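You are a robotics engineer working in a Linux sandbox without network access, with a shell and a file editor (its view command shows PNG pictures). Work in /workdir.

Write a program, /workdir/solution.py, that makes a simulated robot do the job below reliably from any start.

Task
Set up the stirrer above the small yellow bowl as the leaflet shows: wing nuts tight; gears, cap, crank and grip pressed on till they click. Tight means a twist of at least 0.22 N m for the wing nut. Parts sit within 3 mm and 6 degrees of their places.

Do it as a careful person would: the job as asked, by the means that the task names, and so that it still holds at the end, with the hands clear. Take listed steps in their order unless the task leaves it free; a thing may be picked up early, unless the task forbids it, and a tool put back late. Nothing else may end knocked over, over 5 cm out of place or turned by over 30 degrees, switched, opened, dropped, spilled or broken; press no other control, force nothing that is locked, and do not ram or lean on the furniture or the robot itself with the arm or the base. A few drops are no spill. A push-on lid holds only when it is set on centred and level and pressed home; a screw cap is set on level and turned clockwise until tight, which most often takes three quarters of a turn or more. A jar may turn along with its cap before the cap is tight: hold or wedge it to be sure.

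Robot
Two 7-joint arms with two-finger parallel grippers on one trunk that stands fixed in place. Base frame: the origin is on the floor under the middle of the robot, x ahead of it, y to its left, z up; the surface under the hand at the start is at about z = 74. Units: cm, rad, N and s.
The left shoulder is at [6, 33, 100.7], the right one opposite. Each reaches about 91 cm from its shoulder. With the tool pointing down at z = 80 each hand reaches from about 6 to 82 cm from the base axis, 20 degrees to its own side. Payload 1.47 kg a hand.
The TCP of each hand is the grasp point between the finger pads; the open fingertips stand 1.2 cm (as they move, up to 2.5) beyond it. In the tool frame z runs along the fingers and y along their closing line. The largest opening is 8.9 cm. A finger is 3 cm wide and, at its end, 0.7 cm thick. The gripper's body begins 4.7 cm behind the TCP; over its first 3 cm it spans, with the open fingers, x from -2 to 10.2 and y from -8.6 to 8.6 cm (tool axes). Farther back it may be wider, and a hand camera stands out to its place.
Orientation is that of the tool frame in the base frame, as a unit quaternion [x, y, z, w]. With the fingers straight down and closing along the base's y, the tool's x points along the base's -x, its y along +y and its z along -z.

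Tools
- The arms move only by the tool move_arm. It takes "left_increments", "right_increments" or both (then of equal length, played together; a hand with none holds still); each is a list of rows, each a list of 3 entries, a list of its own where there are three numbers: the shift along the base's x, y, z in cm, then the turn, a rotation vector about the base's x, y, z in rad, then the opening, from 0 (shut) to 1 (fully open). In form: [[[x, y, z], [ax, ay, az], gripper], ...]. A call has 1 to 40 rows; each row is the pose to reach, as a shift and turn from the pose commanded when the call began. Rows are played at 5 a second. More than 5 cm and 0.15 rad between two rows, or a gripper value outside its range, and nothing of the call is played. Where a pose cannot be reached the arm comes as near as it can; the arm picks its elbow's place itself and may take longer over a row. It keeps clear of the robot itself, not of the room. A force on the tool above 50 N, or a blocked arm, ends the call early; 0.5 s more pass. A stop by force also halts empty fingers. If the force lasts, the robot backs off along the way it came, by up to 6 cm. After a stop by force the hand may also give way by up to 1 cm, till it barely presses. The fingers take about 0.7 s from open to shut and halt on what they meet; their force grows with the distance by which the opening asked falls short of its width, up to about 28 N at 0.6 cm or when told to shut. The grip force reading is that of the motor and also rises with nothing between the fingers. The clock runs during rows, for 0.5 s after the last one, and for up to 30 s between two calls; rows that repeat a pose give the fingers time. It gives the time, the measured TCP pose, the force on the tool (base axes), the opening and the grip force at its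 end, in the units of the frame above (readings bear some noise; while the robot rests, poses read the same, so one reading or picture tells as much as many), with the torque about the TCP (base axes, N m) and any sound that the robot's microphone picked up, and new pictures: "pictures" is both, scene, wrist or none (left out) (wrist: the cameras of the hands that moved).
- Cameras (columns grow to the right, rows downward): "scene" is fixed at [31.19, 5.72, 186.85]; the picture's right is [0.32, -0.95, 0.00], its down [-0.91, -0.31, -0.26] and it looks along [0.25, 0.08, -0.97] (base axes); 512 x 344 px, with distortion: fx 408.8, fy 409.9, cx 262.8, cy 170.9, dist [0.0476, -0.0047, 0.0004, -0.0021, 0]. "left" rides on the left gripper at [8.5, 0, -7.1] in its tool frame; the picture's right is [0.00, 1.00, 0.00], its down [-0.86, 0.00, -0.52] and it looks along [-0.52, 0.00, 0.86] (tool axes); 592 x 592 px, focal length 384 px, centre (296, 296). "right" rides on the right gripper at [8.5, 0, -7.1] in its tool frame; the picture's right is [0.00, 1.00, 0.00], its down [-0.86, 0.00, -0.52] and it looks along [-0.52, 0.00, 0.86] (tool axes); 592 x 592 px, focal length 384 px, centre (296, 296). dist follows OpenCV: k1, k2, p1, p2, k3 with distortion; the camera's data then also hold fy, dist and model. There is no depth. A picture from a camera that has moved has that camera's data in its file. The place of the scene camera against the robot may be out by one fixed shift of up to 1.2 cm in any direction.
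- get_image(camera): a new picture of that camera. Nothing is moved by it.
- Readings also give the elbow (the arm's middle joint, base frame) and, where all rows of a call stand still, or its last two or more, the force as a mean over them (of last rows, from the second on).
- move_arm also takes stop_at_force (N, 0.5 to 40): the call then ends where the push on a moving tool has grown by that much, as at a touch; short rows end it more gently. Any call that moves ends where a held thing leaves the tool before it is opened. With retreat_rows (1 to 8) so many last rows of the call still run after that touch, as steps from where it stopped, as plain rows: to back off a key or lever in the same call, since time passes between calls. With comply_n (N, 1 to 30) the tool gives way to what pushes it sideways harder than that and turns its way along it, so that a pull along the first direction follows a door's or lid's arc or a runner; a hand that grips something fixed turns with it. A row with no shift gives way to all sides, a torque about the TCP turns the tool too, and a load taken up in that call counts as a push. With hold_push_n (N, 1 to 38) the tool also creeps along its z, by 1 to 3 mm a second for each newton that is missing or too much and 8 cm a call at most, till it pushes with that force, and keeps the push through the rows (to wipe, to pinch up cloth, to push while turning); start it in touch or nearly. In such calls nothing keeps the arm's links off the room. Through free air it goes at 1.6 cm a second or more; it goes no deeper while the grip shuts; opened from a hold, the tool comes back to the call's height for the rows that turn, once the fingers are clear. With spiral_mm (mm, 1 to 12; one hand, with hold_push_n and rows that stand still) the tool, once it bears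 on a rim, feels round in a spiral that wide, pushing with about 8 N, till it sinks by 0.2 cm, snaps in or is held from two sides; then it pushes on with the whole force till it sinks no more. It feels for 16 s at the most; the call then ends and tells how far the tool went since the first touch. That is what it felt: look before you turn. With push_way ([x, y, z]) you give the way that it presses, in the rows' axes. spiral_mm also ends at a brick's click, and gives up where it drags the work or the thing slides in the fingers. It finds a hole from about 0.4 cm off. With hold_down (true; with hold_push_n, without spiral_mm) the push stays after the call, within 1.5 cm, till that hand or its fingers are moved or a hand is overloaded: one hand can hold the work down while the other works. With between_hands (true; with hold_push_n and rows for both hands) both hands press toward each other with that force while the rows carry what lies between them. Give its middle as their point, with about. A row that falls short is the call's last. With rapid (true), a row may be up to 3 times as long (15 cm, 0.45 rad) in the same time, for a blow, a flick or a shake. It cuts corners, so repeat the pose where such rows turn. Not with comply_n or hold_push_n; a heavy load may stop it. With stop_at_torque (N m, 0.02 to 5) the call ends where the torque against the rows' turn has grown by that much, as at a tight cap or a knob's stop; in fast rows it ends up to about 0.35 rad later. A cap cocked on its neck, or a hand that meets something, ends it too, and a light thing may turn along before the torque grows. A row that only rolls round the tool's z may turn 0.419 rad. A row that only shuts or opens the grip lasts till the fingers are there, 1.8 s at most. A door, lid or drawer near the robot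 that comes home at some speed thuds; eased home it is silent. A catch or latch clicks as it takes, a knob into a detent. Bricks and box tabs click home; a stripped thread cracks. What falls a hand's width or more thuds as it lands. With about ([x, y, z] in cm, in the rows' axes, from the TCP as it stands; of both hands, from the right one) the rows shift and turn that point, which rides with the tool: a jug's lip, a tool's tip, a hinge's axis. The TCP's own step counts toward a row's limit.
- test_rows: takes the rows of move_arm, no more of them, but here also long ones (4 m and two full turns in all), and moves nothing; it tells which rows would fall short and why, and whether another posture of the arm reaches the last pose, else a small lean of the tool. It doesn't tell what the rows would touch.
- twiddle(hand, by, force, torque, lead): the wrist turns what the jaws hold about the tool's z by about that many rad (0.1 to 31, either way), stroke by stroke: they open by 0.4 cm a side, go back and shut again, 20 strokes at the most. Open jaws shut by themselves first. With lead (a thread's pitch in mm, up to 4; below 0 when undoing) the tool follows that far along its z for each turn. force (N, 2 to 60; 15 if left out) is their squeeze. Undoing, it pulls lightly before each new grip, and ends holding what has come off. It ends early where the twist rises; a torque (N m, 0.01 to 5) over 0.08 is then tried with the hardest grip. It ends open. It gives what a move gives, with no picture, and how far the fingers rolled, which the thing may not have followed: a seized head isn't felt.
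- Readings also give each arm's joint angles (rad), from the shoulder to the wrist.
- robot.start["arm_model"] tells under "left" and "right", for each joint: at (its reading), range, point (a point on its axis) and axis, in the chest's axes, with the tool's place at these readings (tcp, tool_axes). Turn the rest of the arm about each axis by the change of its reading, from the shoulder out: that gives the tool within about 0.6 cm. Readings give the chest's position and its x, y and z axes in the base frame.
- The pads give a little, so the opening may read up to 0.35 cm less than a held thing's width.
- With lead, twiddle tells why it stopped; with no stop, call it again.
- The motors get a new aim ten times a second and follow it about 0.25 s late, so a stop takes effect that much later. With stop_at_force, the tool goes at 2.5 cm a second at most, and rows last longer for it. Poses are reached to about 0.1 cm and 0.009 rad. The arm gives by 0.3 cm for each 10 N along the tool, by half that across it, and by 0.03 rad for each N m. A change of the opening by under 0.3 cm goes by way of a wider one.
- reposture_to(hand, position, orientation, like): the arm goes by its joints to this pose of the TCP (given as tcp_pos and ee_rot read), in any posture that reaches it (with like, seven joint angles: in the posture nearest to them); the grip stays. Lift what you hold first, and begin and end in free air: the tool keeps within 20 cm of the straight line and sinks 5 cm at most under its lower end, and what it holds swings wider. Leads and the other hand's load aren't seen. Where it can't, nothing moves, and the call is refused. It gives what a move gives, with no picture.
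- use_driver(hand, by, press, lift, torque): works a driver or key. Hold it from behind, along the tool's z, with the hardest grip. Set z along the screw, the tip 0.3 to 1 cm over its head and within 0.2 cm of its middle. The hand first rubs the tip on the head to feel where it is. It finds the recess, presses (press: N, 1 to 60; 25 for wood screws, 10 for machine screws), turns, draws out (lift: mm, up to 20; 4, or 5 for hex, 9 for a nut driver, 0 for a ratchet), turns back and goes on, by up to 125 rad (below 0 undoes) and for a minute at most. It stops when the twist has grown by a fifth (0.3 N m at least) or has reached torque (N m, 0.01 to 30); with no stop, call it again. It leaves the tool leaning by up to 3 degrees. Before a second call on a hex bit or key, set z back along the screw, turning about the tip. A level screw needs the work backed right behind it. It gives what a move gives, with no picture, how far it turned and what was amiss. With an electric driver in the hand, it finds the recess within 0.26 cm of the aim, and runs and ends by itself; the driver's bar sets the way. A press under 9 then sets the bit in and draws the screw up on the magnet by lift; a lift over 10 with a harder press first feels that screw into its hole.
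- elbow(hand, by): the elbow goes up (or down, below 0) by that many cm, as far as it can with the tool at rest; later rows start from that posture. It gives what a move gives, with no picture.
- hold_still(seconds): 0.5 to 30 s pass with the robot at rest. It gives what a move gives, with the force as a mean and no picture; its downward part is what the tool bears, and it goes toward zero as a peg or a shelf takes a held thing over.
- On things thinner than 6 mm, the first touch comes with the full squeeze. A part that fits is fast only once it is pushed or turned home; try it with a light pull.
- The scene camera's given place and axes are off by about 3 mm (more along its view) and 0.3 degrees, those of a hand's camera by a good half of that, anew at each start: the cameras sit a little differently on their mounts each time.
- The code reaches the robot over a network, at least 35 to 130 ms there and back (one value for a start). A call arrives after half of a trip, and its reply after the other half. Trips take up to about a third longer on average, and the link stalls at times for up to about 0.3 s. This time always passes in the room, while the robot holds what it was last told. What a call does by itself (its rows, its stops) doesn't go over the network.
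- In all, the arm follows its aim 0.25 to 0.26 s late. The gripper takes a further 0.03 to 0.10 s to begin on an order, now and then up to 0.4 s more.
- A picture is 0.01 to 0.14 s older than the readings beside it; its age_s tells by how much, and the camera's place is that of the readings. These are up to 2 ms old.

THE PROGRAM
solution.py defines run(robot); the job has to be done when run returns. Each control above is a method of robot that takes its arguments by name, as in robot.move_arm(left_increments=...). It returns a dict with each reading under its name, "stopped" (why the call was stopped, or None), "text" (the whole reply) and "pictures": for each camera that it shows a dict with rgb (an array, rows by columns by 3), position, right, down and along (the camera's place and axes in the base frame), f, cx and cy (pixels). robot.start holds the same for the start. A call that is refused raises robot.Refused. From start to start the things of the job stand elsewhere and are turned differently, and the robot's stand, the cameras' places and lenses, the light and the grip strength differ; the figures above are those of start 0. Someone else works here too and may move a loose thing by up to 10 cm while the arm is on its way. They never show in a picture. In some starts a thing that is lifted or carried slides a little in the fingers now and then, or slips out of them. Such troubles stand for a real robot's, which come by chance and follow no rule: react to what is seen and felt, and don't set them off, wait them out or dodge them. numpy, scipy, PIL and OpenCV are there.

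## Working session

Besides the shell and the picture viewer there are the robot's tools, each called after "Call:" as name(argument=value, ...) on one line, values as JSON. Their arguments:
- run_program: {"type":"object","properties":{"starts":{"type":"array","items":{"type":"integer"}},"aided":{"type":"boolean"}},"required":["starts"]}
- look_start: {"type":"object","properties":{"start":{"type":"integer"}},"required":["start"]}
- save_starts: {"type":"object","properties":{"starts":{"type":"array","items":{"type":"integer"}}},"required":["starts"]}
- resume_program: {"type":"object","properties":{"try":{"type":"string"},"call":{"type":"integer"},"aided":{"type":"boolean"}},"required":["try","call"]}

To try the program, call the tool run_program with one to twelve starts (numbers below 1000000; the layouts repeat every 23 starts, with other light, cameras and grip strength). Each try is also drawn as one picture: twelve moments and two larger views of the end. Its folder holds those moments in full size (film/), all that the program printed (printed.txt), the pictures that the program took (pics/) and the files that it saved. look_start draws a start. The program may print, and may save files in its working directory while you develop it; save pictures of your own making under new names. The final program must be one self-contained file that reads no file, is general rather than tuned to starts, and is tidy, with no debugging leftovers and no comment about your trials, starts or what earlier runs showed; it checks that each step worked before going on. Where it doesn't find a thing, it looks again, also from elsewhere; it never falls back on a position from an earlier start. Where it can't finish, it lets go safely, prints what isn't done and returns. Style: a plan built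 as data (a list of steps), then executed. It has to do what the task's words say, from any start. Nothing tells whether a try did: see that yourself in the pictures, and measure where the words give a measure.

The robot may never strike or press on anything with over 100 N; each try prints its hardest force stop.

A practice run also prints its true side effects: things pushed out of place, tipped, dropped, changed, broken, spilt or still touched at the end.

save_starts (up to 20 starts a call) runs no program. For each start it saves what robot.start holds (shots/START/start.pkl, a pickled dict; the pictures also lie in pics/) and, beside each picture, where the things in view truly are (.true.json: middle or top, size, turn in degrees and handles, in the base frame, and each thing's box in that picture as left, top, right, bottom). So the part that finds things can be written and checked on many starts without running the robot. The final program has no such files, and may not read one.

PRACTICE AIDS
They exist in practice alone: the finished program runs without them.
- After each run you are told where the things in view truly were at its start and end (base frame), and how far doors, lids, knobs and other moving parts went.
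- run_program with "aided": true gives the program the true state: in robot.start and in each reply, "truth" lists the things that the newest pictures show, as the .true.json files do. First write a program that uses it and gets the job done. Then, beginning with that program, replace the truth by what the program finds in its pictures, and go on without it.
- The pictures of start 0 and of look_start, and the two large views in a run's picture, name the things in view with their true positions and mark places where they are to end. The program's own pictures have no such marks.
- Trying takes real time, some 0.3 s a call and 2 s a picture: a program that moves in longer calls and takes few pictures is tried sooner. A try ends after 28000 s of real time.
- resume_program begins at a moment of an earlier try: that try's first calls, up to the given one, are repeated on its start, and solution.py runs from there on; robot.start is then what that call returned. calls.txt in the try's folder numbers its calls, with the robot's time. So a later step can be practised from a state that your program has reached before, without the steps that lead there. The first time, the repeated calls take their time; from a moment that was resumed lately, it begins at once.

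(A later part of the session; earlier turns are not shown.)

```bash
cd /workdir; cat src/60_grasps.py src/80_plan.py
```

```text
# ---------------------------------------------------------------- choosing grasps

TILTS = [0.0] + [side * tilt for tilt in (0.2, 0.4, 0.6, 0.8, 1.0, 1.25, 1.5, 1.8, 2.05, 2.3, 2.7) for side in (1, -1)] + [np.pi]
FINE_TILTS = np.arange(-2.7, 2.71, 0.06)
HOVER = 9.0


def spins(period):
    return [turn(Z * angle) for angle in np.arange(0, 2 * np.pi - 0.01, period or np.pi / 12)]


def steepness(pose):
    """The angle between the fingers and the plumb line."""
    return math.acos(np.clip(-pose[2, 2], -1, 1))


def levelled(thing):
    """The pose of a thing; if it is round and lies, rolled so that its y is level."""
    axis = thing.pose[:3, 2]
    if thing.shape.period or abs(axis[2]) > 0.99:
        return thing.pose
    across = unit(np.cross(Z, axis))
    return frame(thing.pose[:3, 3], np.array([np.cross(across, axis), across, axis]).T)


def grasp_on(hold, tilt):
    """The tool's pose, in a thing's frame, at which the pads' lowest corner meets the hold's low end."""
    rise = 1.5 * (abs(math.cos(tilt)) + abs(math.sin(tilt)))
    return hold.pose @ shift(z=rise) @ pointing(0, tilt) @ shift(z=1.5 - tip_reach(hold.width))


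def off_table(pose, width):
    """A tool pose, lifted in the plane of the pads as far as the fingertips need."""
    fingers = finger_solids(round(width, 1)) + finger_solids(round(min(width + 1.4, FULL_WIDTH), 1))
    lowest = min(apply(pose, solid.points)[:, 2].min() for solid in fingers)
    upward = Z - pose[2, 1] * pose[:3, 1]
    return frame(upward / upward[2] * max(TABLE + 0.2 - lowest, 0)) @ pose


def bite(hold, grasp):
    """How long a piece of the hold lies between the pads."""
    line = apply(inverse(grasp) @ hold.pose, np.outer(np.linspace(0, hold.length, 40), Z))
    depth = tip_reach(hold.width) - line[:, 2]
    return hold.length * np.mean((np.abs(line[:, 0]) < 1.5) & (depth > -0.01) & (depth < 4))


@dataclass
class Reach:
    """One way for a hand to come to a thing or to a place."""

    cost: float
    pose: np.ndarray
    hover: np.ndarray
    joints: np.ndarray
    opening: float
    spin: np.ndarray        # the move that shows no change in the thing and that this way takes for granted


def awkwardness(arm, pose):
    """The cost of a tool pose: for leaning, for reaching across, and for being like one that failed."""
    across = max(-pose[1, 3] * arm.chain.side - 15, 0)
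    failures = sum(alike(pose, failed, 4) for failed in arm.shunned)
    return steepness(pose) ** 2 + 3 * pose[2, 1] ** 2 + 0.002 * across ** 2 + 0.7 * failures


def best_reach(arm, options, width, around, everything):
    """The best Reach among options of (spin, poses from the innermost to the hover), or None."""
    body = np.vstack([solid.points for solid in HAND_BODY])
    options = [(spin, poses) for spin, poses in options if np.linalg.norm(poses[0][:3, 3] - arm.chain.points[0]) < 92
               and apply(poses[0], body)[:, 2].min() > TABLE]
    if not options:
        return None
    inner, within = arm.chain.solve([poses[0] for _, poses in options])
    options, inner = list(itertools.compress(options, within)), inner[within]
    if not options:
        return None
    outer, within = arm.chain.solve([poses[-1] for _, poses in options], near=inner)
    within &= np.maximum(np.abs(inner[:, 6]), np.abs(outer[:, 6])) < 2.75
    costs = ([awkwardness(arm, poses[0]) for _, poses in options] + 0.04 * np.abs(outer - arm.joints).max(1)
             + 0.03 * np.abs(outer[:, 6]) + 0.1 * inner[:, 4] ** 2
             + np.maximum(1 - np.minimum(inner[:, 3], outer[:, 3]), 0))
    best = None
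    for k in sorted(np.flatnonzero(within), key=lambda k: costs[k]):
        if best and best.cost <= costs[k]:
            break
        spin, poses = options[k]
        if min(map(everything.link_gap, arm.chain.forward(np.array([inner[k], outer[k]]))[1])) < 1:
            continue
        for spare in (2.0, 1.4, 0.8):
            opening = min(width + spare, FULL_WIDTH)
            if everything.gap(poses[0], hand_solids(opening), 0.1) < 0.08:
                continue
            gap = min(around.gap(raised(pose, 0.8), hand_solids(opening), 1.0) for pose in poses)
            cost = costs[k] + 1.5 * (1 - gap) ** 2 + 0.15 * (2 - spare) ** 2
            if gap > 0.15 and (not best or cost < best.cost):
                best = Reach(cost, poses[0], poses[-1], outer[k], opening, spin)
            if gap > 0.9:
                break
    return best


@dataclass
class Place:
    """Where a thing is to go, and how it gets there from above."""

    pose: np.ndarray
    period: float           # the turns about its z that are as good; 0 for any
    depth: float = 0.0      # how far it sinks after its first possible touch
    drop: float = 0.0       # how far above its seat it may be let go
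    tilt: float = 3.0       # the greatest angle of the fingers to its z
    steady: bool = True     # whether it stays as it is let go


@dataclass
class Pick:
    """One way for an arm to take a thing."""

    arm: Arm
    hold: Hold
    grasp: np.ndarray       # the tool's pose in the thing's frame
    reach: Reach

    @property
    def cost(self):
        return self.reach.cost + self.hold.cost


def pick_at(arm, thing, hold, tilt, around):
    """The best Pick by one arm at one hold and tilt, or None."""
    pose, moves, options = levelled(thing), spins(thing.shape.period), []
    if thing.shape.flip is not None:
        moves += [thing.shape.flip @ spin for spin in moves]
    for spin in moves:
        tool = pose @ spin @ grasp_on(hold, tilt)
        if steepness(tool) < 1.15 and abs(tool[2, 1]) < 0.56 + 0.25 * abs(hold.pose[2, 1]):
            tool = off_table(tool, hold.width)
            if bite(hold, inverse(pose @ spin) @ tool) > min(0.6 * hold.length, 1.2):
                options.append((spin, [tool @ shift(z=-back) for back in (0, 2, 5, HOVER)]))
    everything = Obstacles([thing])
    if options and everything.gap(options[0][1][0], finger_solids(round(hold.width + 0.5, 1)), 0.1) < -0.1:
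        return None
    everything.cloud = np.vstack([everything.cloud, around.cloud])
    reach = best_reach(arm, options, hold.width, around, everything)
    return reach and Pick(arm, hold, inverse(pose @ reach.spin) @ reach.pose, reach)


def picks(arms, thing, around, most_tilt=np.pi, most_cost=np.inf, tilts=TILTS):
    """The ways to take a thing, the straightest first."""
    for tilt, hold, arm in itertools.product(tilts, thing.shape.holds, arms):
        pick = abs(tilt) <= most_tilt and hold.cost < most_cost and pick_at(arm, thing, hold, tilt, around)
        if pick:
            yield pick


def reach_place(arm, place, width, grasp, around):
    heights = np.linspace(place.drop, place.depth + 4.5, 4)
    tools = [(spin, place.pose @ spin @ grasp) for spin in spins(place.period)]
    options = [(spin, [raised(tool, height) for height in heights]) for spin, tool in tools if steepness(tool) < 1.65]
    return best_reach(arm, options, width, around, around)


def best_pick(candidates, place, around, good=0.0):
    """The Pick that brings a thing to a place at the least cost, or at a good one, with that cost."""
    least, best = np.inf, None
    for pick in candidates:
        lean = steepness(place.pose @ pick.grasp) ** 2 if place.pose[2, 2] > 0.99 else 0.0
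        if least < lean + 0.3 or least < good:
            break
        put = pick.cost + lean < least and reach_place(pick.arm, place, pick.hold.width, pick.grasp, around)
        if put and pick.cost + put.cost < least:
            least, best = pick.cost + put.cost, pick
    return least, best


def make_plan():
    """The leaflet's steps in their order; x runs along the base toward the robot's left."""
    sides = (("left", ROD_SPREAD), ("right", -ROD_SPREAD))
    plan, level = [Step("bowl", BOWL, "base", shift(z=PLATE_TOP), 1.5)], PLATE_TOP
    for shape, height in ((PILLAR, 8.15), (CLAMP, 1.0), (SPACER, 2.2)):
        plan += [Step(f"{side} {shape.name}", shape, "base", shift(x, 0, level) @ turn(Z * np.pi * (x > 0)),
                      ROD_TOP - level, stop=1.0 if shape is PILLAR else 0.0, enough=1.6) for side, x in sides]
        level += height
    plan.append(Step("bridge", BRIDGE, "base", shift(z=level), ROD_TOP - level, enough=0.9))
    level += 1.2
    plan += [Step(f"{side} wing nut", NUT, "base", shift(x, 0, level), ROD_TOP - level, "screw", 0.9)
             for side, x in sides]
    return plan + [
        Step("white beater", WHITE, "bridge", shift(BEATER_SPREAD, 0, 1.2), 11.1, stop=0.2, enough=1.65),
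        Step("red beater", RED, "bridge", shift(-BEATER_SPREAD, 0, 1.2), 11.1, stop=0.2, enough=1.65),
        Step("left gear", GEAR, "white beater", shift(z=1.4), 2.98, "press", 0.5),
        Step("right gear", GEAR, "red beater", shift(z=1.4), 3.88, "press", 0.5),
        Step("cap", CAP, "white beater", shift(z=3.4), 0.98, "press", 0.5),
        Step("crank", CRANK, "red beater", shift(z=3.4) @ turn(Z * np.pi), 1.88, "press", 0.5),
        Step("grip", GRIP, "crank", shift(CRANK_THROW, 0, 2.8), 1.53, "press", 0.5)]


def run(robot):
    plan = make_plan()
    worker = Worker(robot, plan)
    if worker.prepare():
        for step in plan:
            if not worker.perform(step):
                break
    worker.withdraw()
    left = [step.name for step in plan if step.name not in worker.mounted]
    print("not done: " + ", ".join(left) if left else "the stirrer is set up")
```

```bash
cd /workdir; sed -n 1,330p src/70_work.py
```

```text
# ---------------------------------------------------------------- the work

@dataclass(eq=False)
class Step:
    """One part of the leaflet and its place on a part mounted before."""

    name: str
    shape: Shape
    carrier: str
    seat: np.ndarray        # its pose in the carrier's frame
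    depth: float            # how far it slides down to get there
    finish: str = "set"     # "set", "screw" or "press"
    stop: float = 0.0       # how far above its seat the sliding ends
    enough: float = 0.0     # from how far above its seat it falls home by itself


LEVEL = np.array([1, 1, 0, 0, 0, 1])    # the parts of a move that leave a thing on its level
DOWNWARD = [0, 0, -1]
PECKS = np.array([(0, 0, 0)] + [(radius * math.cos(angle), radius * math.sin(angle), 0)
                                for radius, count in ((1, 6), (1.9, 11)) for angle in np.arange(count) * 10 * np.pi / count])
GIVE = 0.015            # cm for each N across the tool
THREAD_LENGTH, THREAD_START, THREAD_PITCH, NUT_TORQUE = 1.47, 0.75, 0.125, 0.33


def nearest_spin(pose, like):
    """A pose turned about its own z to be as like another as it can."""
    left = pose[:3, :3].T @ like[:3, :3]
    return pose @ turn(Z * math.atan2(left[1, 0] - left[0, 1], left[0, 0] + left[1, 1]))


def refit(thing, view, others, prior, reaches=(8, 6, 4, 3, 2, 2)):
    """The thing as a view shows it."""
    trial = Thing(thing.shape, thing.pose)
    fit([trial], [view], [other for other in others if other is not thing], reaches, [prior])
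    if not thing.shape.period:
        trial.pose = nearest_spin(trial.pose, thing.pose)
    return trial


def in_hand_ways(tool):
    """Shifts along a tool's x and z, and turns about its x and y."""
    return np.kron(np.eye(2), tool[:3, :3].T)[[0, 2, 3, 4]]


def locate(thing, view, others, prior, moves):
    """Fits a thing from where it is thought to be and from the likeliest of some moves; returns its match and it."""
    others = [other for other in others if other is not thing]
    scores, pixels = edge_scores(thing, view, others, moves)
    starts = [thing.pose]
    if pixels.shape[1] > 30:
        for _ in range(3):
            best = scores.argmax()
            starts.append(moves[best] @ thing.pose)
            scores[np.linalg.norm(pixels - pixels[best], axis=2).mean(1) < 5] = -np.inf
    fits = [refit(Thing(thing.shape, start), view, others, prior, (6, 4, 3, 2, 2)) for start in starts]
    merits = [edge_match([seen], [view], others) for seen in fits]
    best = int(np.argmax(np.add(merits, 0.06 * np.eye(len(fits))[0])))
    return merits[best], fits[best]


def apart(one, other, view):
    """How many pixels lie, on average, between two fits of a thing."""
    points = outline(other, view)[0]
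    gaps = view.project(apply(one.pose @ inverse(other.pose), points)) - view.project(points)
    return np.linalg.norm(gaps, axis=1).sum() / max(len(points), 1)


def squared(part, hold, tool):
    """The pose of a part once the pads have centred its hold between them and turned it into their plane."""
    across, line = tool[:3, 1], part.pose @ hold.pose
    middle = apply(line, Z * hold.length / 2)
    spin = np.cross(across, line[:3, 2]) * (across @ line[:3, 2]) * (part.shape is not BOWL)
    return frame(middle - across * (across @ (middle - tool[:3, 3]))) @ turn(spin) @ frame(-middle) @ part.pose


def tipped(shape):
    """Ways to let go of a thing from which it may fall into its first rest, the least tipped first."""
    pitch, roll = shape.rests[0]
    ways = ((1, 0), (-1, 0), (0, 1), (0, -1)) if shape.period else ((1, 0),)
    return [(pitch + angle * a, roll + angle * b) for angle in (0.5, 0.9, 1.2) for a, b in ways]


class Worker(Room):
    """Takes parts and mounts them."""

    def __init__(self, robot, plan):
        super().__init__(robot)
        self.plan, self.mounted, self.cleared = plan, {}, []

    def loose(self, shape=None):
        return [thing for thing in self.things if thing.shape.holds and not thing.carrier and shape in (None, thing.shape)]

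    def place_for(self, step):
        period = 0.0 if step.finish == "screw" else step.shape.period
        tilt = {"set": 1.6, "press": 0.8, "screw": 0.0}[step.finish]
        drop = 0.0 if step.finish == "press" else step.stop
        return Place(self.planned(step.carrier).pose @ step.seat, period, step.depth, drop, tilt)

    def planned(self, name):
        """A part as it is mounted, or as it will be."""
        if name in self.mounted:
            return self.mounted[name]
        step = next(step for step in self.plan if step.name == name)
        return Thing(step.shape, self.planned(step.carrier).pose @ step.seat)

    def next_step(self, shape):
        return next((step for step in self.plan if step.shape is shape and step.name not in self.mounted), None)

    def site(self, step):
        """What stays on the table, and the stirrer as it will stand before a step."""
        fixtures = [thing for thing in self.things if not thing.shape.holds] + self.feet
        return fixtures + [self.planned(earlier.name) for earlier in self.plan[:self.plan.index(step)]]

    def resting_places(self, thing, rest):
        """Free places on the table where a thing could be put down, the handiest first."""
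        others = [other for other in self.things if other is not thing] + self.site(self.plan[-1])
        shape, tree = thing.shape, cKDTree(Obstacles(others).cloud[:, :2])
        spots = corners(np.arange(32, 72, 3), np.arange(-60, 76, 3), (TABLE,))
        reaches = np.array([np.linalg.norm((spots - arm.chain.points[0])[:, :2], axis=1) for arm in self.arms])
        clear = tree.query(spots[:, :2])[0]
        far = reaches.max(0) if self.nearest_arm(thing.heart) is self.right else np.abs(reaches[0] - 46) + 50
        upright, tried = not shape.period and rest == (0, 0), []
        for k in np.argsort(np.maximum(far, 58) - 2 * np.minimum(clear, 10)):
            if clear[k] < 4 or any(np.linalg.norm(spots[k] - spot) < 7 for spot in tried):
                continue
            for yaw in [0] if upright else np.arange(0, shape.period or 2 * np.pi, np.pi / 4):
                pose = resting(shape, rest, yaw, spots[k, :2])
                points = apply(pose, shape.cloud)
                if tree.query(points[:, :2])[0].min() > 2.5 and inset(points, self.borders).min() > 6:
                    tried.append(spots[k])
                    yield Place(pose, shape.period)

    def route(self, part, step, around, ahead, good=0.0):
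        """The cost and the Pick of the best way from where a part lies straight to its place."""
        place = self.place_for(step)
        return best_pick(picks(self.arms, part, around, place.tilt, MAKESHIFT), place, ahead, good)

    def plan_move(self, part):
        """A Pick and a resting place, if possible one from which the part can be mounted; or None."""
        around, step, shape = self.obstacles(part), self.next_step(part.shape), part.shape
        candidates = list(picks(self.arms, part, around)) or list(picks(self.arms, part, around, tilts=FINE_TILTS))
        candidates.sort(key=lambda pick: pick.cost)
        ahead, fallback = Obstacles(self.site(step)), None
        present = min(shape.rests, key=lambda rest: np.linalg.norm((resting(shape, rest, 0) - levelled(part))[2, :3]))
        for rest in dict.fromkeys([shape.rests[0], present]) if candidates else ():
            for stop in itertools.islice(self.resting_places(part, rest), 24):
                pick = best_pick(candidates[:24], stop, around, 2.5)[1]
                if pick:
                    fallback = fallback or (pick, stop)
                    if self.route(Thing(shape, stop.pose), step, around, ahead, 3.0)[0] < 3.0:
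                        return pick, stop
        if candidates and part.pose[2, 2] < 0.5 and not shape.wires:
            for rest, drop in itertools.product(tipped(shape), (0.0, 1.5, 3.0)):
                for stop in itertools.islice(self.resting_places(part, rest), 16):
                    stop.drop, stop.steady = drop, False
                    pick = best_pick(sorted(candidates, key=lambda pick: steepness(stop.pose @ pick.grasp))[:6], stop, around, 9)[1]
                    if pick:
                        return pick, stop
        return fallback

    def lying_on(self, part):
        """The loose things that lie on a part."""
        tree = cKDTree(part.cloud)
        for other in self.loose():
            gaps, nearest = tree.query(other.cloud)
            rise = (other.cloud - part.cloud[nearest])[gaps < 0.7, 2]
            if other is not part and len(rise) and rise.mean() > 0.15:
                yield other

    def in_the_way(self, part):
        """A loose thing that keeps a part from being taken well, or None."""
        def is_free(*without):
            return any(picks(self.arms, part, self.obstacles(part, *without), most_cost=LAST_RESORT))

        tree = cKDTree(part.cloud)
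        near = [] if is_free() else sorted(self.loose(), key=lambda other: tree.query(other.cloud)[0].min())[1:4]
        return next((other for other in near if other.shape is not BOWL and is_free(other)), None)

    def move_aside(self, part, patience=2):
        """Puts a part in a handier place, or first what keeps it from being taken; whether there is a way to."""
        move = self.plan_move(part)
        other = patience and (not move or move[0].hold.cost >= LAST_RESORT) and self.in_the_way(part)
        if other and self.move_aside(other, patience - 1):
            return True
        if move:
            self.trace("route", part, pick=move[0], direct=False)
            self.take(move[0], part)
            self.put_down(move[0].arm, move[1])
        return bool(move)

    def others(self, thing):
        return [other for other in self.things if other is not thing]

    def forget(self, part):
        """Gives up what was known of a part, and looks for it round where it was."""
        self.things.remove(part)
        if part.doubts > 2 and part.merit < 0.55:
            self.phantoms.append(part.heart)
        found = self.search(part.shape, [part.heart])
        if found and np.linalg.norm(found.heart - part.heart) < 0.6:
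            found.doubts = part.doubts + 1

    def take(self, pick, part):
        arm, hold, reach = pick.arm, pick.hold, pick.reach
        part.pose = levelled(part) @ reach.spin
        arm.shunned.append(reach.pose)
        self.travel(arm, reach.hover, reach.joints)
        if arm.width < 6:
            arm.set_width(FULL_WIDTH)
        view, others, span = arm.picture(), self.others(part), np.linspace(-1, 1, 13)
        moves = moves_about(part.heart, np.eye(6)[[0, 1, 5]], span, span, 0.2 * span[::3])
        seen = locate(part, view, others, FLAT, moves)[1]
        self.trace("hover", seen, view, part.pose)
        if match(seen, [view], others) < SURE - 0.1 * part.doubts:
            self.forget(part)
            raise Trouble(f"the {part.shape.name} is not where it was")
        part.pose = seen.pose
        goal = off_table(part.pose @ pick.grasp, hold.width)
        arm.aim(goal @ shift(z=-4), opening=reach.opening)
        arm.glide(goal, pace=0.5, stop_at_force=5)
        if not arm.stopped:
            arm.set_width(0)
        self.trace("closed", part)
        if arm.stopped or arm.width < 0.2 or abs(arm.width + 0.1 - hold.width) > 0.5 or not self.anchor(arm, part, hold):
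            arm.set_width(reach.opening)
            arm.glide(reach.hover, pace=1.5)
            arm.set_width(FULL_WIDTH)
            self.forget(part)
            raise Trouble(f"the fingers missed the {part.shape.name}")
        self.lift(arm)
        arm.shunned.pop()

    def anchor(self, arm, part, hold):
        """Measures how the fingers have closed on a part that still lies; whether it is there."""
        part.pose = squared(part, hold, arm.pose)
        view, others, span = arm.picture(), self.others(part), np.linspace(-1, 1, 11)
        pads, axes = apply(part.pose @ hold.pose, Z * hold.length / 2), part.pose[:3, :3]
        if part.shape is BOWL:
            shifts, turns = (0.15, 0.15, 0.1), (0.03, 0.03, 0.05)
            moves = moves_about(pads, in_hand_ways(arm.pose)[1:], 0.5 * span, 0.1 * span, 0.1 * span)
        else:
            shifts, turns = (0.1, 0.1, 0.01), (0.001, 0.001, 0.05)
            moves = moves_about(pads, [*np.eye(6)[:2], (0, 0, 0, *axes[:, 2])], 0.3 * span, 0.3 * span,
                                0.15 * span * bool(part.shape.period))
        lever = pads - part.pose[:3, 3]
        prior = stiffness((*shifts, 9, 9, 9), lever=lever) + stiffness((9, 9, 9, *turns), axes, lever)
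        merit, seen = locate(part, view, others, prior, moves)
        self.trace("anchor", seen, view, part.pose)
        if merit > 0.3:
            part.pose = seen.pose
        if merit > 0.3 - 0.1 * part.doubts or part.shape.colour and colour_match(part, view) > 0.4:
            arm.held, arm.grasp = part, inverse(part.pose) @ arm.pose
        return arm.held is part

    def lift(self, arm):
        """Draws the held part clear of what is round it: straight up, or else back along the fingers."""
        obstacles, ways = self.obstacles(), []
        for way in Z, unit(0.3 * Z - arm.pose[:3, 2]):
            gaps = [obstacles.gap(frame(way * length) @ arm.held.pose, arm.held.shape.solids + arm.held.shape.wires)
                    for length in range(20)]
            poses = [frame(way * length) @ arm.pose for length in range(20)]
            length = next((k for k in range(4, 20) if gaps[k] > 2.8), 7)
            tightest = min(obstacles.gap(pose, hand_solids(arm.width), 0.3) for pose in poses[1:length])
            ways.append((min(min(gaps[1:length]) - gaps[0], 0) + tightest + 0.25 * (way is Z), poses[length]))
        arm.glide(max(ways, key=lambda way: way[0])[1], pace=1.5, rest=0)
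        arm.check_way()

    def follow_slide(self, arm, view):
        """Takes account of how the held part has moved in the fingers; whether that is clear."""
        part, rim = arm.held, arm.held.shape is BOWL
        pads, span = apply(arm.pose, Z * (tip_reach(arm.width) - 1)), np.linspace(-1, 1, 9)
        ways, axes, lever = in_hand_ways(arm.pose), arm.pose[:3, :3], pads - part.pose[:3, 3]
        prior = stiffness((0.3, 0.1, 0.3, 0.1, 0.1, 0.03) if rim else (0.1, 0.02, 0.3, 0.003, 0.1, 0.01), axes, lever)
        moves = moves_about(pads, [np.r_[-Z, 0, 0, 0], *ways[1:]], np.arange(-0.5, 0.9, 0.1),
                            (-0.3, 0, 0.3) if rim else (0,), 0.1 * span if rim else (0,), np.arange(-0.4, 0.41, 0.025))
        merit, seen = locate(part, view, (), prior, moves)
        steady = refit(part, view, (), stiffness((0.04, 0.02, 0.04, 0.001, 0.001, 0.003), axes, lever), (3, 2, 2))
        doubtful = merit < edge_match([steady], [view]) + 0.1 or apart(seen, steady, view) < 2
        if merit < 0.3 or doubtful and not rim:
            seen = steady
        clear = len(outline(seen, view)[0]) < 50 or edge_match([seen], [view]) > 0.22
        if not clear:
            moves = moves_about(pads, ways[[0, 1, 3]], np.arange(-1.2, 1.3, 0.15), np.arange(-0.6, 2, 0.15), 0.1 * span[::2])
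            swings = np.arange(-1.4, 1.5, 0.2)
            fits = [locate(Thing(part.shape, swing @ part.pose), view, (), prior, moves)[1]
                    for swing in moves_about(pads, ways[3:], swings)]
            merits = [match(thing, [view]) for thing in fits] - 0.1 * np.abs(swings)
            if merits.max() > SURE:
                seen, clear = fits[merits.argmax()], True
        self.trace("held", seen, view, part.pose)
        part.pose, arm.grasp = seen.pose, inverse(seen.pose) @ arm.pose
        return clear

    def follow_stirrer(self, view):
        """Takes account of how the stirrer has been shifted; whether the view leaves no doubt that it is there."""
        if "crank" in self.mounted:
            self.follow_crank(view)
        parts = list(self.mounted.values())
        whole, others = joined(parts), [thing for thing in self.things if thing not in parts]
        if len(outline(whole, view, others)[0]) < 120:
            return True
        span = np.linspace(-1, 1, 15)
        moves = moves_about(whole.pose[:3, 3], np.eye(6)[[0, 1, 5]], 1.4 * span, 1.4 * span, 0.1 * span)
        merit, seen = locate(whole, view, others, stiffness((0.15, 0.15, 0.002, 0.0002, 0.0002, 0.01)), moves)
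        self.trace(f"stirrer {merit:.2f} {len(outline(whole, view, others)[0])} {difference(seen.pose, self.base.pose)[[0, 1, 2, 5]].round(2)}")
        if merit > 0.25:
            self.move_along(self.base, seen.pose)
        return merit > 0.2

    def follow_crank(self, view):
        """Takes account of how far the crank has been turned."""
        crank = self.mounted["crank"]
        turned = [Thing(CRANK, crank.pose @ turn(Z * angle)) for angle in np.arange(0, 2 * np.pi, 0.05)]
        others = self.others(crank)
        seen = refit(max(turned, key=lambda thing: colour_match(thing, view)), view, others,
                     stiffness((0.1, 0.1, 0.02, 0.005, 0.005, 0.2)))
        self.trace("turned", seen, view, crank.pose)
        if match(seen, [view], others) > max(SURE - 0.1, match(crank, [view], others)):
            self.move_along(crank, moved(crank.pose, difference(seen.pose, crank.pose) * LEVEL))

    def refit_carrier(self, thing, view):
        """Fits a thing that takes other parts."""
        if thing.shape.tips:
            spreads = (0.07, 0.07, 0.002, 0.0002, 0.0002, 0.005) if thing is self.base else (
                0.1, 0.1, 0.005, 0.001, 0.001, 0.05)
            seen = refit(Thing(thing.shape.tips, thing.pose), view, self.others(thing), stiffness(spreads), (6, 4, 3, 2, 2))
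        else:
            seen = refit(thing, view, self.things, stiffness((0.05, 0.05, 0.01, 0.001, 0.001, 0.004)), (4, 3, 2, 2))
        self.trace("carrier", seen, view, thing.pose)
        self.move_along(thing, seen.pose)
```

```bash
cd /workdir; sed -n 330,650p src/70_work.py
```

```text
        self.move_along(thing, seen.pose)

    def move_along(self, thing, pose):
        """Gives a thing a new pose, and moves what it carries with it."""
        change = pose @ inverse(thing.pose)
        for other in self.things:
            carrier = other
            while carrier and carrier is not thing:
                carrier = carrier.carrier
            if carrier:
                other.pose = change @ other.pose

    def find_base_again(self):
        """Looks for the stirrer round where it stood."""
        before = self.base.pose
        views = self.two_looks(before[:3, 3])
        if not views or all(map(self.follow_stirrer, views)):
            return
        others = [thing for thing in self.things if thing not in self.mounted.values()]
        pose = find_large(BASE, views, before[:2, 3], (14, 14), others).pose
        self.move_along(self.base, pose @ turn(Z * np.pi * (pose[:3, 0] @ before[:3, 0] < 0)))
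        if not all(map(self.follow_stirrer, views)):
            self.move_along(self.base, before)

    def bring(self, arm, place):
        """Carries what the hand holds to above a place, high enough to see past it if it can; returns the Reach."""
        reach = reach_place(arm, place, arm.width, arm.grasp, self.obstacles())
        if not reach:
            raise Trouble("the place is out of reach")
        poses = [raised(reach.hover, height) for height in (0, 3, 8)]
        postures, within = arm.chain.solve(poses, near=reach.joints)
        target = apply(place.pose, circle(0.5, place.depth + arm.held.shape.points[:, 2].min()))
        for k, pose in enumerate(poses):
            back = arm.grasp @ inverse(pose)
            eye, points = apply(arm.grasp, MOUNT[:3, 3]), apply(back, target)
            within[k] &= not any(solid.hides(eye, points, 0.2).any() for solid in arm.held.shape.solids)
        arm.shunned.append(reach.pose)
        self.travel(arm, poses[within.argmax()], postures[within.argmax()])
        arm.shunned.pop()
        return reach

    def let_go(self, arm, opening, height):
        arm.held = None
        arm.set_width(opening)
        back = arm.pose @ shift(z=-4.5)
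        arm.glide(back, pace=1.2, rest=0)
        arm.glide(raised(back, height), opening=FULL_WIDTH)

    def put_down(self, arm, place):
        """Lowers the held part on a place till it bears; if it has moved much in the fingers, looks where it lies."""
        part, grasp = arm.held, arm.grasp
        reach = self.bring(arm, place)
        known = self.follow_slide(arm, arm.picture()) and alike(arm.grasp, grasp)
        goal = raised(place.pose @ reach.spin @ (arm.grasp if known else grasp), place.drop)
        if known:
            arm.glide(raised(goal, 1.2))
            arm.check_way()
        arm.glide(raised(goal, -0.3), pace=0.2, stop_at_force=3)
        self.trace("down", part, None, place.pose @ reach.spin)
        known &= abs(arm.pose[2, 3] - goal[2, 3]) < 0.7 and not arm.slipped
        self.let_go(arm, reach.opening, 4)
        part.pose = place.pose @ reach.spin
        if not (known and place.steady):
            self.forget(part)

    def sink(self, arm, goal, free_torque=None):
        """Lowers the tool to a pose, unless the held part bears on something; whether it is there freely."""
        start = arm.pose[2, 3] - goal[2, 3]
        slow = np.linspace(min(start, 0.8), 0, 7)
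        heights = [*np.linspace(start, slow[0], int(np.ceil((start - slow[0]) / 2)) + 1)[1:], *slow[1:]]
        arm.follow([raised(goal, height) for height in heights], stop_at_force=4)
        self.trace("sunk", arm.held, None, goal @ inverse(arm.grasp))
        return arm.pose[2, 3] - goal[2, 3] < 0.2 and (
            free_torque is None or np.linalg.norm((arm.torque - free_torque)[:2]) < 0.15)

    def slide_on(self, arm, step, seat):
        """Lowers the held part over the edges on its way, pecking round where it catches; whether it gets there."""
        goal, torque, spacing = seat @ arm.grasp, arm.torque, 0.16
        edges = np.arange(step.depth - 0.3, 0, -0.3) if step.shape is BRIDGE else (
            step.depth - 0.4 - np.array((0, THREAD_LENGTH) if step.carrier == "base" else (0,)))
        for level in [*edges[edges > step.stop + 0.2], step.stop - 0.05]:
            for count, offset in enumerate(spacing * PECKS):
                trial = frame(offset) @ goal
                if count:
                    arm.follow([raised(arm.commanded, 0.15), raised(trial, (arm.pose - goal)[2, 3] + 0.15)])
                free = self.sink(arm, raised(trial, level), torque if level > 0 else None)
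                if arm.slipped:
                    return False
                if arm.snapped or not free and (arm.pose - goal)[2, 3] < step.enough:
                    return True
                goal = frame((GIVE * arm.force + 0.7 * offset * free) * (1, 1, 0)) @ goal
                if free:
                    break
            else:
                return False
            spacing = 0.08
        return True

    def press(self, arm, seat):
        """Pushes the held part down, harder and harder while it bears on its place; whether it snaps home."""
        if self.sink(arm, raised(arm.pose, seat[2, 3] - 0.6 - arm.held.pose[2, 3])):
            return arm.snapped
        for force in (10, 14, 20):
            if not arm.snapped and not arm.slipped and arm.held.pose[2, 3] > seat[2, 3] - 0.7:
                arm.play(STILL * 6, hold_push_n=force, push_way=DOWNWARD)
                self.trace(f"pressed {force}", arm.held, None, seat)
        return arm.snapped

    def screw(self, arm, seat):
        """Turns the nut down in half turns, about the axis that the hand feels, till the twist says that it is tight."""
        nut, height = arm.held, THREAD_START
        axis = frame(np.r_[nut.pose[:2, 3], seat[2, 3]], seat[:3, :3])
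        for _ in range(22):
            stroke = np.clip(2.0 - arm.chain.roll_sense * arm.joints[6], 0.2, np.pi)
            poses = [axis @ turn(-Z * angle) @ inverse(axis) @ arm.pose for angle in np.linspace(0, stroke, 24)[1:]]
            arm.follow(poses, hold_push_n=3, stop_at_torque=NUT_TORQUE)
            self.trace("stroke", nut, None, axis)
            if arm.stopped and "torque" in arm.stopped and nut.pose[2, 3] < seat[2, 3] + 0.25:
                return True
            yielded = (arm.pose - poses[-1])[:3, 3] + GIVE * arm.force
            axis = frame(yielded * (0.4, 0.4, 0) * (stroke > 2)) @ axis
            height = max(height - THREAD_PITCH * stroke / (2 * np.pi), 0)
            arm.held = None
            arm.set_width(5.6)
            nut.pose = nearest_spin(raised(axis, height), nut.pose)
            tool = nearest_spin(nut.pose @ grasp_on(NUT.holds[0], 0), arm.pose)
            arm.follow([tool @ turn(-Z * angle) for angle in [*np.linspace(0, np.pi, 9), np.pi, np.pi]],
                       [5.6] * 10 + [0], rapid=True)
            arm.held, arm.grasp = nut, inverse(nut.pose) @ arm.pose
        return False

    def line_up(self, arm, step):
        """Carries the held part to above its place, till neither has moved on the way; returns the Reach."""
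        for _ in range(4):
            place, grasp = self.place_for(step), arm.grasp
            reach = self.bring(arm, place)
            view = arm.picture()
            if not self.follow_slide(arm, view):
                raise Trouble(f"the {step.name} has moved in the fingers")
            if not self.follow_stirrer(view):
                self.find_base_again()
            elif alike(self.place_for(step).pose, place.pose) and alike(inverse(arm.grasp), inverse(grasp), 2.5):
                self.refit_carrier(self.mounted[step.carrier], view)
                return reach
        raise Trouble(f"the place of the {step.name} is not clear")

    def set_on(self, arm, step):
        """Carries the held part to its place and slides it on; returns the Reach, the seat and whether it is on."""
        reach = self.line_up(arm, step)
        seat = self.mounted[step.carrier].pose @ step.seat @ reach.spin
        above = raised(seat @ arm.grasp, step.depth + 0.4)
        arm.glide(raised(above, 2), rest=0)
        arm.check_way()
        arm.aim(above, pace=0.5, stop_at_force=6)
        self.trace("above", arm.held, None, raised(seat, step.depth + 0.4))
        if arm.stopped and not arm.slipped and arm.pose[2, 3] > above[2, 3] + 0.7:
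            raise Trouble(f"something is in the way of the {step.name}")
        on = not arm.slipped and self.slide_on(arm, step, seat)
        return reach, seat, on and (step.finish != "press" or arm.snapped or self.press(arm, seat))

    def draw_off(self, arm, step, seat):
        """Lifts the held part off its place again; whether it comes."""
        arm.glide(raised(arm.pose, seat[2, 3] + step.depth + 1.5 - arm.held.pose[2, 3]), pace=0.5, stop_at_force=7)
        return not arm.stopped

    def mount(self, arm, step):
        part, arm.snapped = arm.held, False
        for _ in range(2):
            reach, seat, on = self.set_on(arm, step)
            if on or arm.slipped or not self.draw_off(arm, step, seat):
                break
            arm.shunned.append(reach.pose)
        else:
            raise Trouble(f"the {step.name} does not go on")
        fast = step.finish == "set" or on and (step.finish == "press" or self.screw(arm, seat))
        self.let_go(arm, reach.opening, max(step.depth - 2, 3))
        self.confirm(arm, step, part, fast)

    def glances(self, arm, spot):
        """Pictures of a spot: from where the hand is, if it points down, and then from two sides."""
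        if steepness(arm.pose) < 0.85:
            yield arm.picture()
        for more in 0, 1.6:
            view = self.look(arm, spot, 24, yaw_of(arm.pose @ DOWN) + more, -0.3)
            if view:
                yield view

    def seen_at(self, step, part, seat, views):
        """A part as some views show it at its seat, or caught on the way there."""
        others, play, fits = self.others(part), 0.3 if step.shape is BOWL else 0.1, []
        for height in 0, 1.2, max(step.depth - THREAD_LENGTH, 0.5), step.depth:
            seen = Thing(step.shape, raised(seat, height))
            fit([seen], views, others, (8, 6, 4, 3, 2, 2), [stiffness((play, play, 0.1, 0.02, 0.02, 0.2))])
            seen.pose = seen.pose if step.shape.period else nearest_spin(seen.pose, seat)
            seen.merit = match(seen, views, others) + 0.1 * (height == 0)
            fits.append(seen)
        return max(fits, key=lambda seen: seen.merit)

    def confirm(self, arm, step, part, fast):
        """Looks whether a part sits in its place, and notes it as mounted or as loose."""
        carrier, views, seen = self.mounted[step.carrier], [], None
        for view in self.glances(arm, part.heart):
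            views.append(view)
            self.follow_stirrer(view)
            seat = carrier.pose @ step.seat
            seat = nearest_spin(seat, part.pose) if step.finish == "screw" else seat
            seen = self.seen_at(step, part, seat, views)
            self.trace("mounted", seen, view, seat)
            error = difference(seen.pose, seat)
            seated = seen.merit > 0.45 and max(np.linalg.norm(error[:2]), abs(error[2]), 2.7 * np.linalg.norm(error[3:])) < 0.23
            if fast and (seated or step.finish != "set"):
                part.pose = moved(seat, error * LEVEL * seated)
                part.carrier, self.mounted[step.name] = carrier, part
                for thing in carrier, part:
                    if thing.shape.tips:
                        self.refit_carrier(thing, view)
                return
        if seen and seen.merit > 0.5:
            part.pose = seen.pose
        else:
            self.forget(part)
        raise Trouble(f"the {step.name} is not home")

    def free_hands(self):
        """Puts down whatever a hand still holds after a trouble, or looks for what it has lost."""
        arm = self.active
        part = arm.held
        if arm.slipped:
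            arm.held = None
            arm.glide(raised(arm.pose, 4), opening=FULL_WIDTH)
            self.forget(part)
        elif part:
            self.lift(arm)
            around = self.obstacles()
            for drop, rest in itertools.product((0, 0.6, 1.5), part.shape.rests):
                for stop in itertools.islice(self.resting_places(part, rest), 16):
                    stop.drop = drop
                    if reach_place(arm, stop, arm.width, arm.grasp, around):
                        return self.put_down(arm, stop)
            raise Trouble(f"there is no place for the {part.shape.name}")

    def advance(self, step):
        """Mounts a step's part, or does the next thing that is needed for that."""
        if not self.loose(step.shape):
            self.search_table(step.shape)
        place, parts = self.place_for(step), self.loose(step.shape)
        if not parts:
            self.phantoms.clear()
            raise Trouble(f"no {step.shape.name} is in sight")
        seat = cKDTree(apply(place.pose, step.shape.cloud))
        blockers = [other for other in self.loose() if other not in parts and seat.query(other.cloud)[0].min() < 0.7]
        free = [part for part in parts if not any(self.lying_on(part))]
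        if not blockers and free:
            routes = []
            for part in free:
                around = self.obstacles(part)
                routes.append((*self.route(part, step, around, around), part))
            cost, pick, part = min(routes, key=lambda route: route[0])
            if pick:
                self.trace(f"route {cost:.1f}", part, pick=pick, direct=True)
                self.take(pick, part)
                return self.mount(pick.arm, step)
        first = blockers or free or list(self.lying_on(parts[0]))
        if not any(map(self.move_aside, first)):
            self.forget(first[0])
            raise Trouble(f"there is no way to take the {first[0].shape.name}")

    def persist(self, name, action, tries):
        """Repeats an action, with free hands, till it tells that its work is done; whether it is."""
        for _ in range(tries):
            try:
                self.free_hands()
                if action():
                    return True
            except (Trouble, self.robot.Refused) as trouble:
                print(f"{name}: {trouble}")
                self.trace(f"!! {trouble}")
        return False

    def clear_site(self):
        """Moves one part that lies where the stirrer goes or would be shut in by it; whether none is left."""
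        stirrer = cKDTree(Obstacles(self.planned(step.name) for step in self.plan).cloud)
        for part in self.loose():
            if not self.next_step(part.shape):
                continue
            site = Obstacles(self.site(self.next_step(part.shape)))
            if part.shape is not BOWL and self.cleared.count(part) < 2 and (
                    stirrer.query(part.cloud)[0].min() < 1.0
                    or not any(pick.cost < LAST_RESORT for pick in picks(self.arms, part, site))):
                self.cleared.append(part)
                if self.move_aside(part):
                    return False
        return True

    def prepare(self):
        """Finds the things and clears the stirrer's site; whether the work can begin."""
        if self.persist("survey", self.survey, 3):
            self.mounted["base"] = self.base
            self.persist("clearing", self.clear_site, 8)
        return bool(self.mounted)

    def perform(self, step):
        """Works at a step till it is done; whether it is."""
        return self.persist(step.name, lambda: self.advance(step) or step.name in self.mounted, 16)

    def withdraw(self):
        """Puts down what is still held, and takes the working hand clear."""
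        arm = self.active
        if not self.persist("withdrawing", lambda: self.park(arm) or True, 3) and arm.held:
            arm.glide(raised(arm.pose, TABLE + 3 - arm.pose[2, 3]), pace=0.5, stop_at_force=3)
            self.let_go(arm, FULL_WIDTH, 10)
```

```bash
cd /workdir; cat dev/lg.sh; ls runs | tail -20; for s in 46 47 48 49 55 58 64 67; do echo "== $s"; grep -E "T rim clamp|T stirrer base|== cp(0[5-9]|1[01])" runs/022_start$s/log.txt | cut -c1-110 | head -40; done
```

```text
#!/bin/bash
# lg.sh run from to [grep -v pattern]
awk -v a=$2 -v b=$3 '$1>=a && $1<=b' /workdir/runs/$1/log.txt | grep -vE "${4:-^$}" | grep -vE '~ row [0-9]+ : force \| $' | sed -E 's/ +/ /g; s/-0\.0+([] ])/0\1/g; s/([[ ])0\.0+([] ])/\10\2/g; s/([[ ])0\.0+([] ])/\10\2/g; s/([[ -])0\.([0-9])/\1.\2/g; s/the readings are.*//; s/stopped \(.*//; s/direct=//; s/ j7.*//; s/^ //' | { [ -n "$TQ" ] && cat || sed -E 's/ T\[[^]]*\]//'; } | cut -c1-130
019_start4
019_start7
019_start8
020_start14
021_start27
021_start30
021_start31
021_start33
021_start37
021_start38
021_start39
021_start42
022_start46
022_start47
022_start48
022_start49
022_start55
022_start58
022_start64
022_start67
== 46
    7       T stirrer base [66.4, 17.7, 81.7] -88.0 0
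  175       T rim clamp [65.9, 28.8, 94.3] -88.0 1
  189       T rim clamp [65.9, 29.2, 84.0] -89.0 0
  207       T rim clamp [66.9, 6.4, 97.3] 92.0 0
  222       T rim clamp [67.0, 6.2, 84.0] 93.0 0
  222 == cp05 call 126 left spacer
  274 == cp06 call 163 right spacer
  342       T stirrer base [66.4, 17.6, 81.7] -88.0 0
  342       T rim clamp [66.9, 6.2, 84.0] 92.0 0
  342 == cp07 call 214 bridge
  368       T rim clamp [65.9, 29.2, 84.0] -88.0 0
  391 == cp08 call 242 left wing nut
  564       T rim clamp [66.9, 6.2, 84.0] 92.0 1
  564 == cp09 call 314 right wing nut
  742       T stirrer base [66.3, 17.7, 81.7] -88.0 0
  742       T rim clamp [66.8, 6.2, 84.0] 92.0 0
  742 == cp10 call 394 white beater
  815 == cp11 call 431 red beater
== 47
    9       T stirrer base [62.9, 22.0, 81.7] -85.0 0
  210       T rim clamp [61.8, 33.4, 94.3] -85.0 0
  224       T rim clamp [61.9, 33.5, 84.0] -85.0 0
  244       T rim clamp [64.1, 10.5, 94.4] 95.0 1
  264       T rim clamp [63.9, 10.5, 84.0] 96.0 0
  264 == cp05 call 144 left spacer
  296 == cp06 call 166 right spacer
  324 == cp07 call 186 bridge
  360 == cp08 call 211 left wing nut
  507       T stirrer base [62.9, 22.1, 81.7] -85.0 0
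  507       T rim clamp [63.9, 10.5, 84.0] 96.0 1
  507       T rim clamp [61.9, 33.6, 84.0] -85.0 0
  507 == cp09 call 265 right wing nut
  651       T stirrer base [62.8, 22.1, 81.7] -85.0 0
  651       T rim clamp [63.7, 10.5, 84.0] 96.0 0
  651 == cp10 call 319 white beater
  687 == cp11 call 339 red beater
== 48
    7       T stirrer base [47.8, 17.7, 81.7] -97.0 0
  209       T rim clamp [49.0, 29.2, 94.5] -97.0 0
  223       T rim clamp [49.3, 29.1, 84.0] -97.0 0
  244       T rim clamp [46.4, 6.2, 94.4] 83.0 0
  258       T rim clamp [46.4, 6.3, 84.0] 83.0 0
  258 == cp05 call 136 left spacer
  291 == cp06 call 157 right spacer
  319 == cp07 call 177 bridge
  359 == cp08 call 202 left wing nut
  503       T stirrer base [47.8, 17.8, 81.7] -97.0 0
  503       T rim clamp [49.2, 29.2, 84.0] -97.0 0
  503       T rim clamp [46.4, 6.4, 84.1] 83.0 1
  503 == cp09 call 256 right wing nut
  649       T stirrer base [47.7, 17.8, 81.7] -98.0 0
  649       T rim clamp [49.2, 29.2, 84.0] -98.0 0
  649       T rim clamp [46.2, 6.4, 84.0] 82.0 0
  649 == cp10 call 311 white beater
  722 == cp11 call 347 red beater
== 49
    8       T stirrer base [50.0, 20.0, 81.7] -90.0 0
  218       T rim clamp [49.9, 31.7, 94.2] -90.0 5
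  236       T rim clamp [50.1, 31.6, 84.0] -90.0 0
  253       T rim clamp [50.2, 8.5, 94.3] 90.0 0
  269       T rim clamp [50.0, 8.5, 84.0] 90.0 0
  269 == cp05 call 149 left spacer
  301 == cp06 call 169 right spacer
  340 == cp07 call 197 bridge
  375 == cp08 call 222 left wing nut
  519       T rim clamp [50.0, 8.6, 84.1] 89.0 1
  519       T rim clamp [50.2, 31.6, 84.0] -85.0 0
  519 == cp09 call 277 right wing nut
  662       T stirrer base [49.9, 20.1, 81.7] -90.0 0
  662       T rim clamp [49.9, 8.5, 84.0] 89.0 0
  662 == cp10 call 331 white beater
  700 == cp11 call 349 red beater
  799       T rim clamp [49.9, 8.6, 84.0] 89.0 0
== 55
    8       T stirrer base [57.8, 15.7, 81.7] 97.0 0
  368       T stirrer base [57.8, 15.7, 81.7] 96.0 0
  368       T rim clamp [56.5, 27.2, 102.4] -84.0 0
  382       T rim clamp [56.5, 27.0, 84.0] -83.0 0
  397       T rim clamp [58.9, 4.3, 94.5] 96.0 0
  414       T rim clamp [59.1, 4.2, 84.0] 97.0 0
  414 == cp05 call 272 left spacer
  453       T rim clamp [56.5, 27.0, 84.0] -84.0 0
  453 == cp06 call 301 right spacer
  482 == cp07 call 322 bridge
  521       T rim clamp [56.5, 27.1, 84.0] -83.0 0
  521 == cp08 call 349 left wing nut
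  663       T stirrer base [57.7, 15.8, 81.7] 97.0 0
  663       T rim clamp [56.3, 27.1, 84.0] -83.0 0
  663       T rim clamp [59.1, 4.3, 84.0] 98.0 1
  663 == cp09 call 405 right wing nut
  809       T stirrer base [57.7, 15.7, 81.7] 97.0 0
  809       T rim clamp [59.2, 4.2, 84.0] 98.0 0
  809 == cp10 call 461 white beater
  844 == cp11 call 480 red beater
== 58
    7       T stirrer base [55.0, 15.0, 81.7] -90.0 0
  205       T rim clamp [54.9, 26.3, 97.4] -89.0 0
  232       T rim clamp [54.9, 26.6, 84.0] -90.0 0
  252       T rim clamp [54.9, 3.5, 97.5] 90.0 0
  267       T rim clamp [55.1, 3.5, 84.0] 90.0 0
  267 == cp05 call 133 left spacer
  299 == cp06 call 152 right spacer
  328 == cp07 call 171 bridge
  375 == cp08 call 200 left wing nut
  520       T rim clamp [55.1, 3.5, 84.0] 88.0 1
  520 == cp09 call 255 right wing nut
  717       T rim clamp [55.1, 3.5, 84.0] 88.0 0
  717 == cp10 call 325 white beater
  788 == cp11 call 362 red beater
== 64
    8       T stirrer base [64.1, 23.6, 81.7] 90.0 0
  196       T rim clamp [64.1, 35.1, 94.3] -90.0 0
  221       T rim clamp [64.1, 35.2, 84.0] -90.0 0
  240       T rim clamp [64.2, 11.9, 94.4] 91.0 0
  265       T rim clamp [64.1, 12.1, 84.0] 90.0 0
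  265 == cp05 call 151 left spacer
  312 == cp06 call 184 right spacer
  343 == cp07 call 205 bridge
  386       T rim clamp [64.2, 12.1, 84.0] 90.0 0
  386 == cp08 call 234 left wing nut
  542       T stirrer base [64.1, 23.7, 81.7] 90.0 0
  542       T rim clamp [64.1, 12.1, 84.1] 91.0 1
  542       T rim clamp [64.0, 35.2, 84.0] -89.0 0
  542 == cp09 call 293 right wing nut
  717       T stirrer base [64.0, 23.6, 81.7] 90.0 0
  717       T rim clamp [64.0, 12.1, 84.0] 90.0 0
  717       T rim clamp [63.9, 35.2, 84.0] -90.0 0
  717 == cp10 call 365 white beater
  758 == cp11 call 385 red beater
== 67
    7       T stirrer base [50.0, 20.0, 81.7] -90.0 0
  205       T rim clamp [50.0, 31.5, 102.5] -90.0 0
  230       T rim clamp [49.9, 31.5, 84.0] -90.0 0
  251       T rim clamp [50.1, 8.5, 94.4] 89.0 0
  275       T rim clamp [50.0, 8.5, 84.0] 89.0 0
  275 == cp05 call 155 left spacer
  303 == cp06 call 175 right spacer
  333 == cp07 call 194 bridge
  422 == cp08 call 251 left wing nut
  569       T rim clamp [50.0, 8.5, 84.0] 89.0 1
  569 == cp09 call 307 right wing nut
  711 == cp10 call 360 white beater
  747 == cp11 call 380 red beater
```

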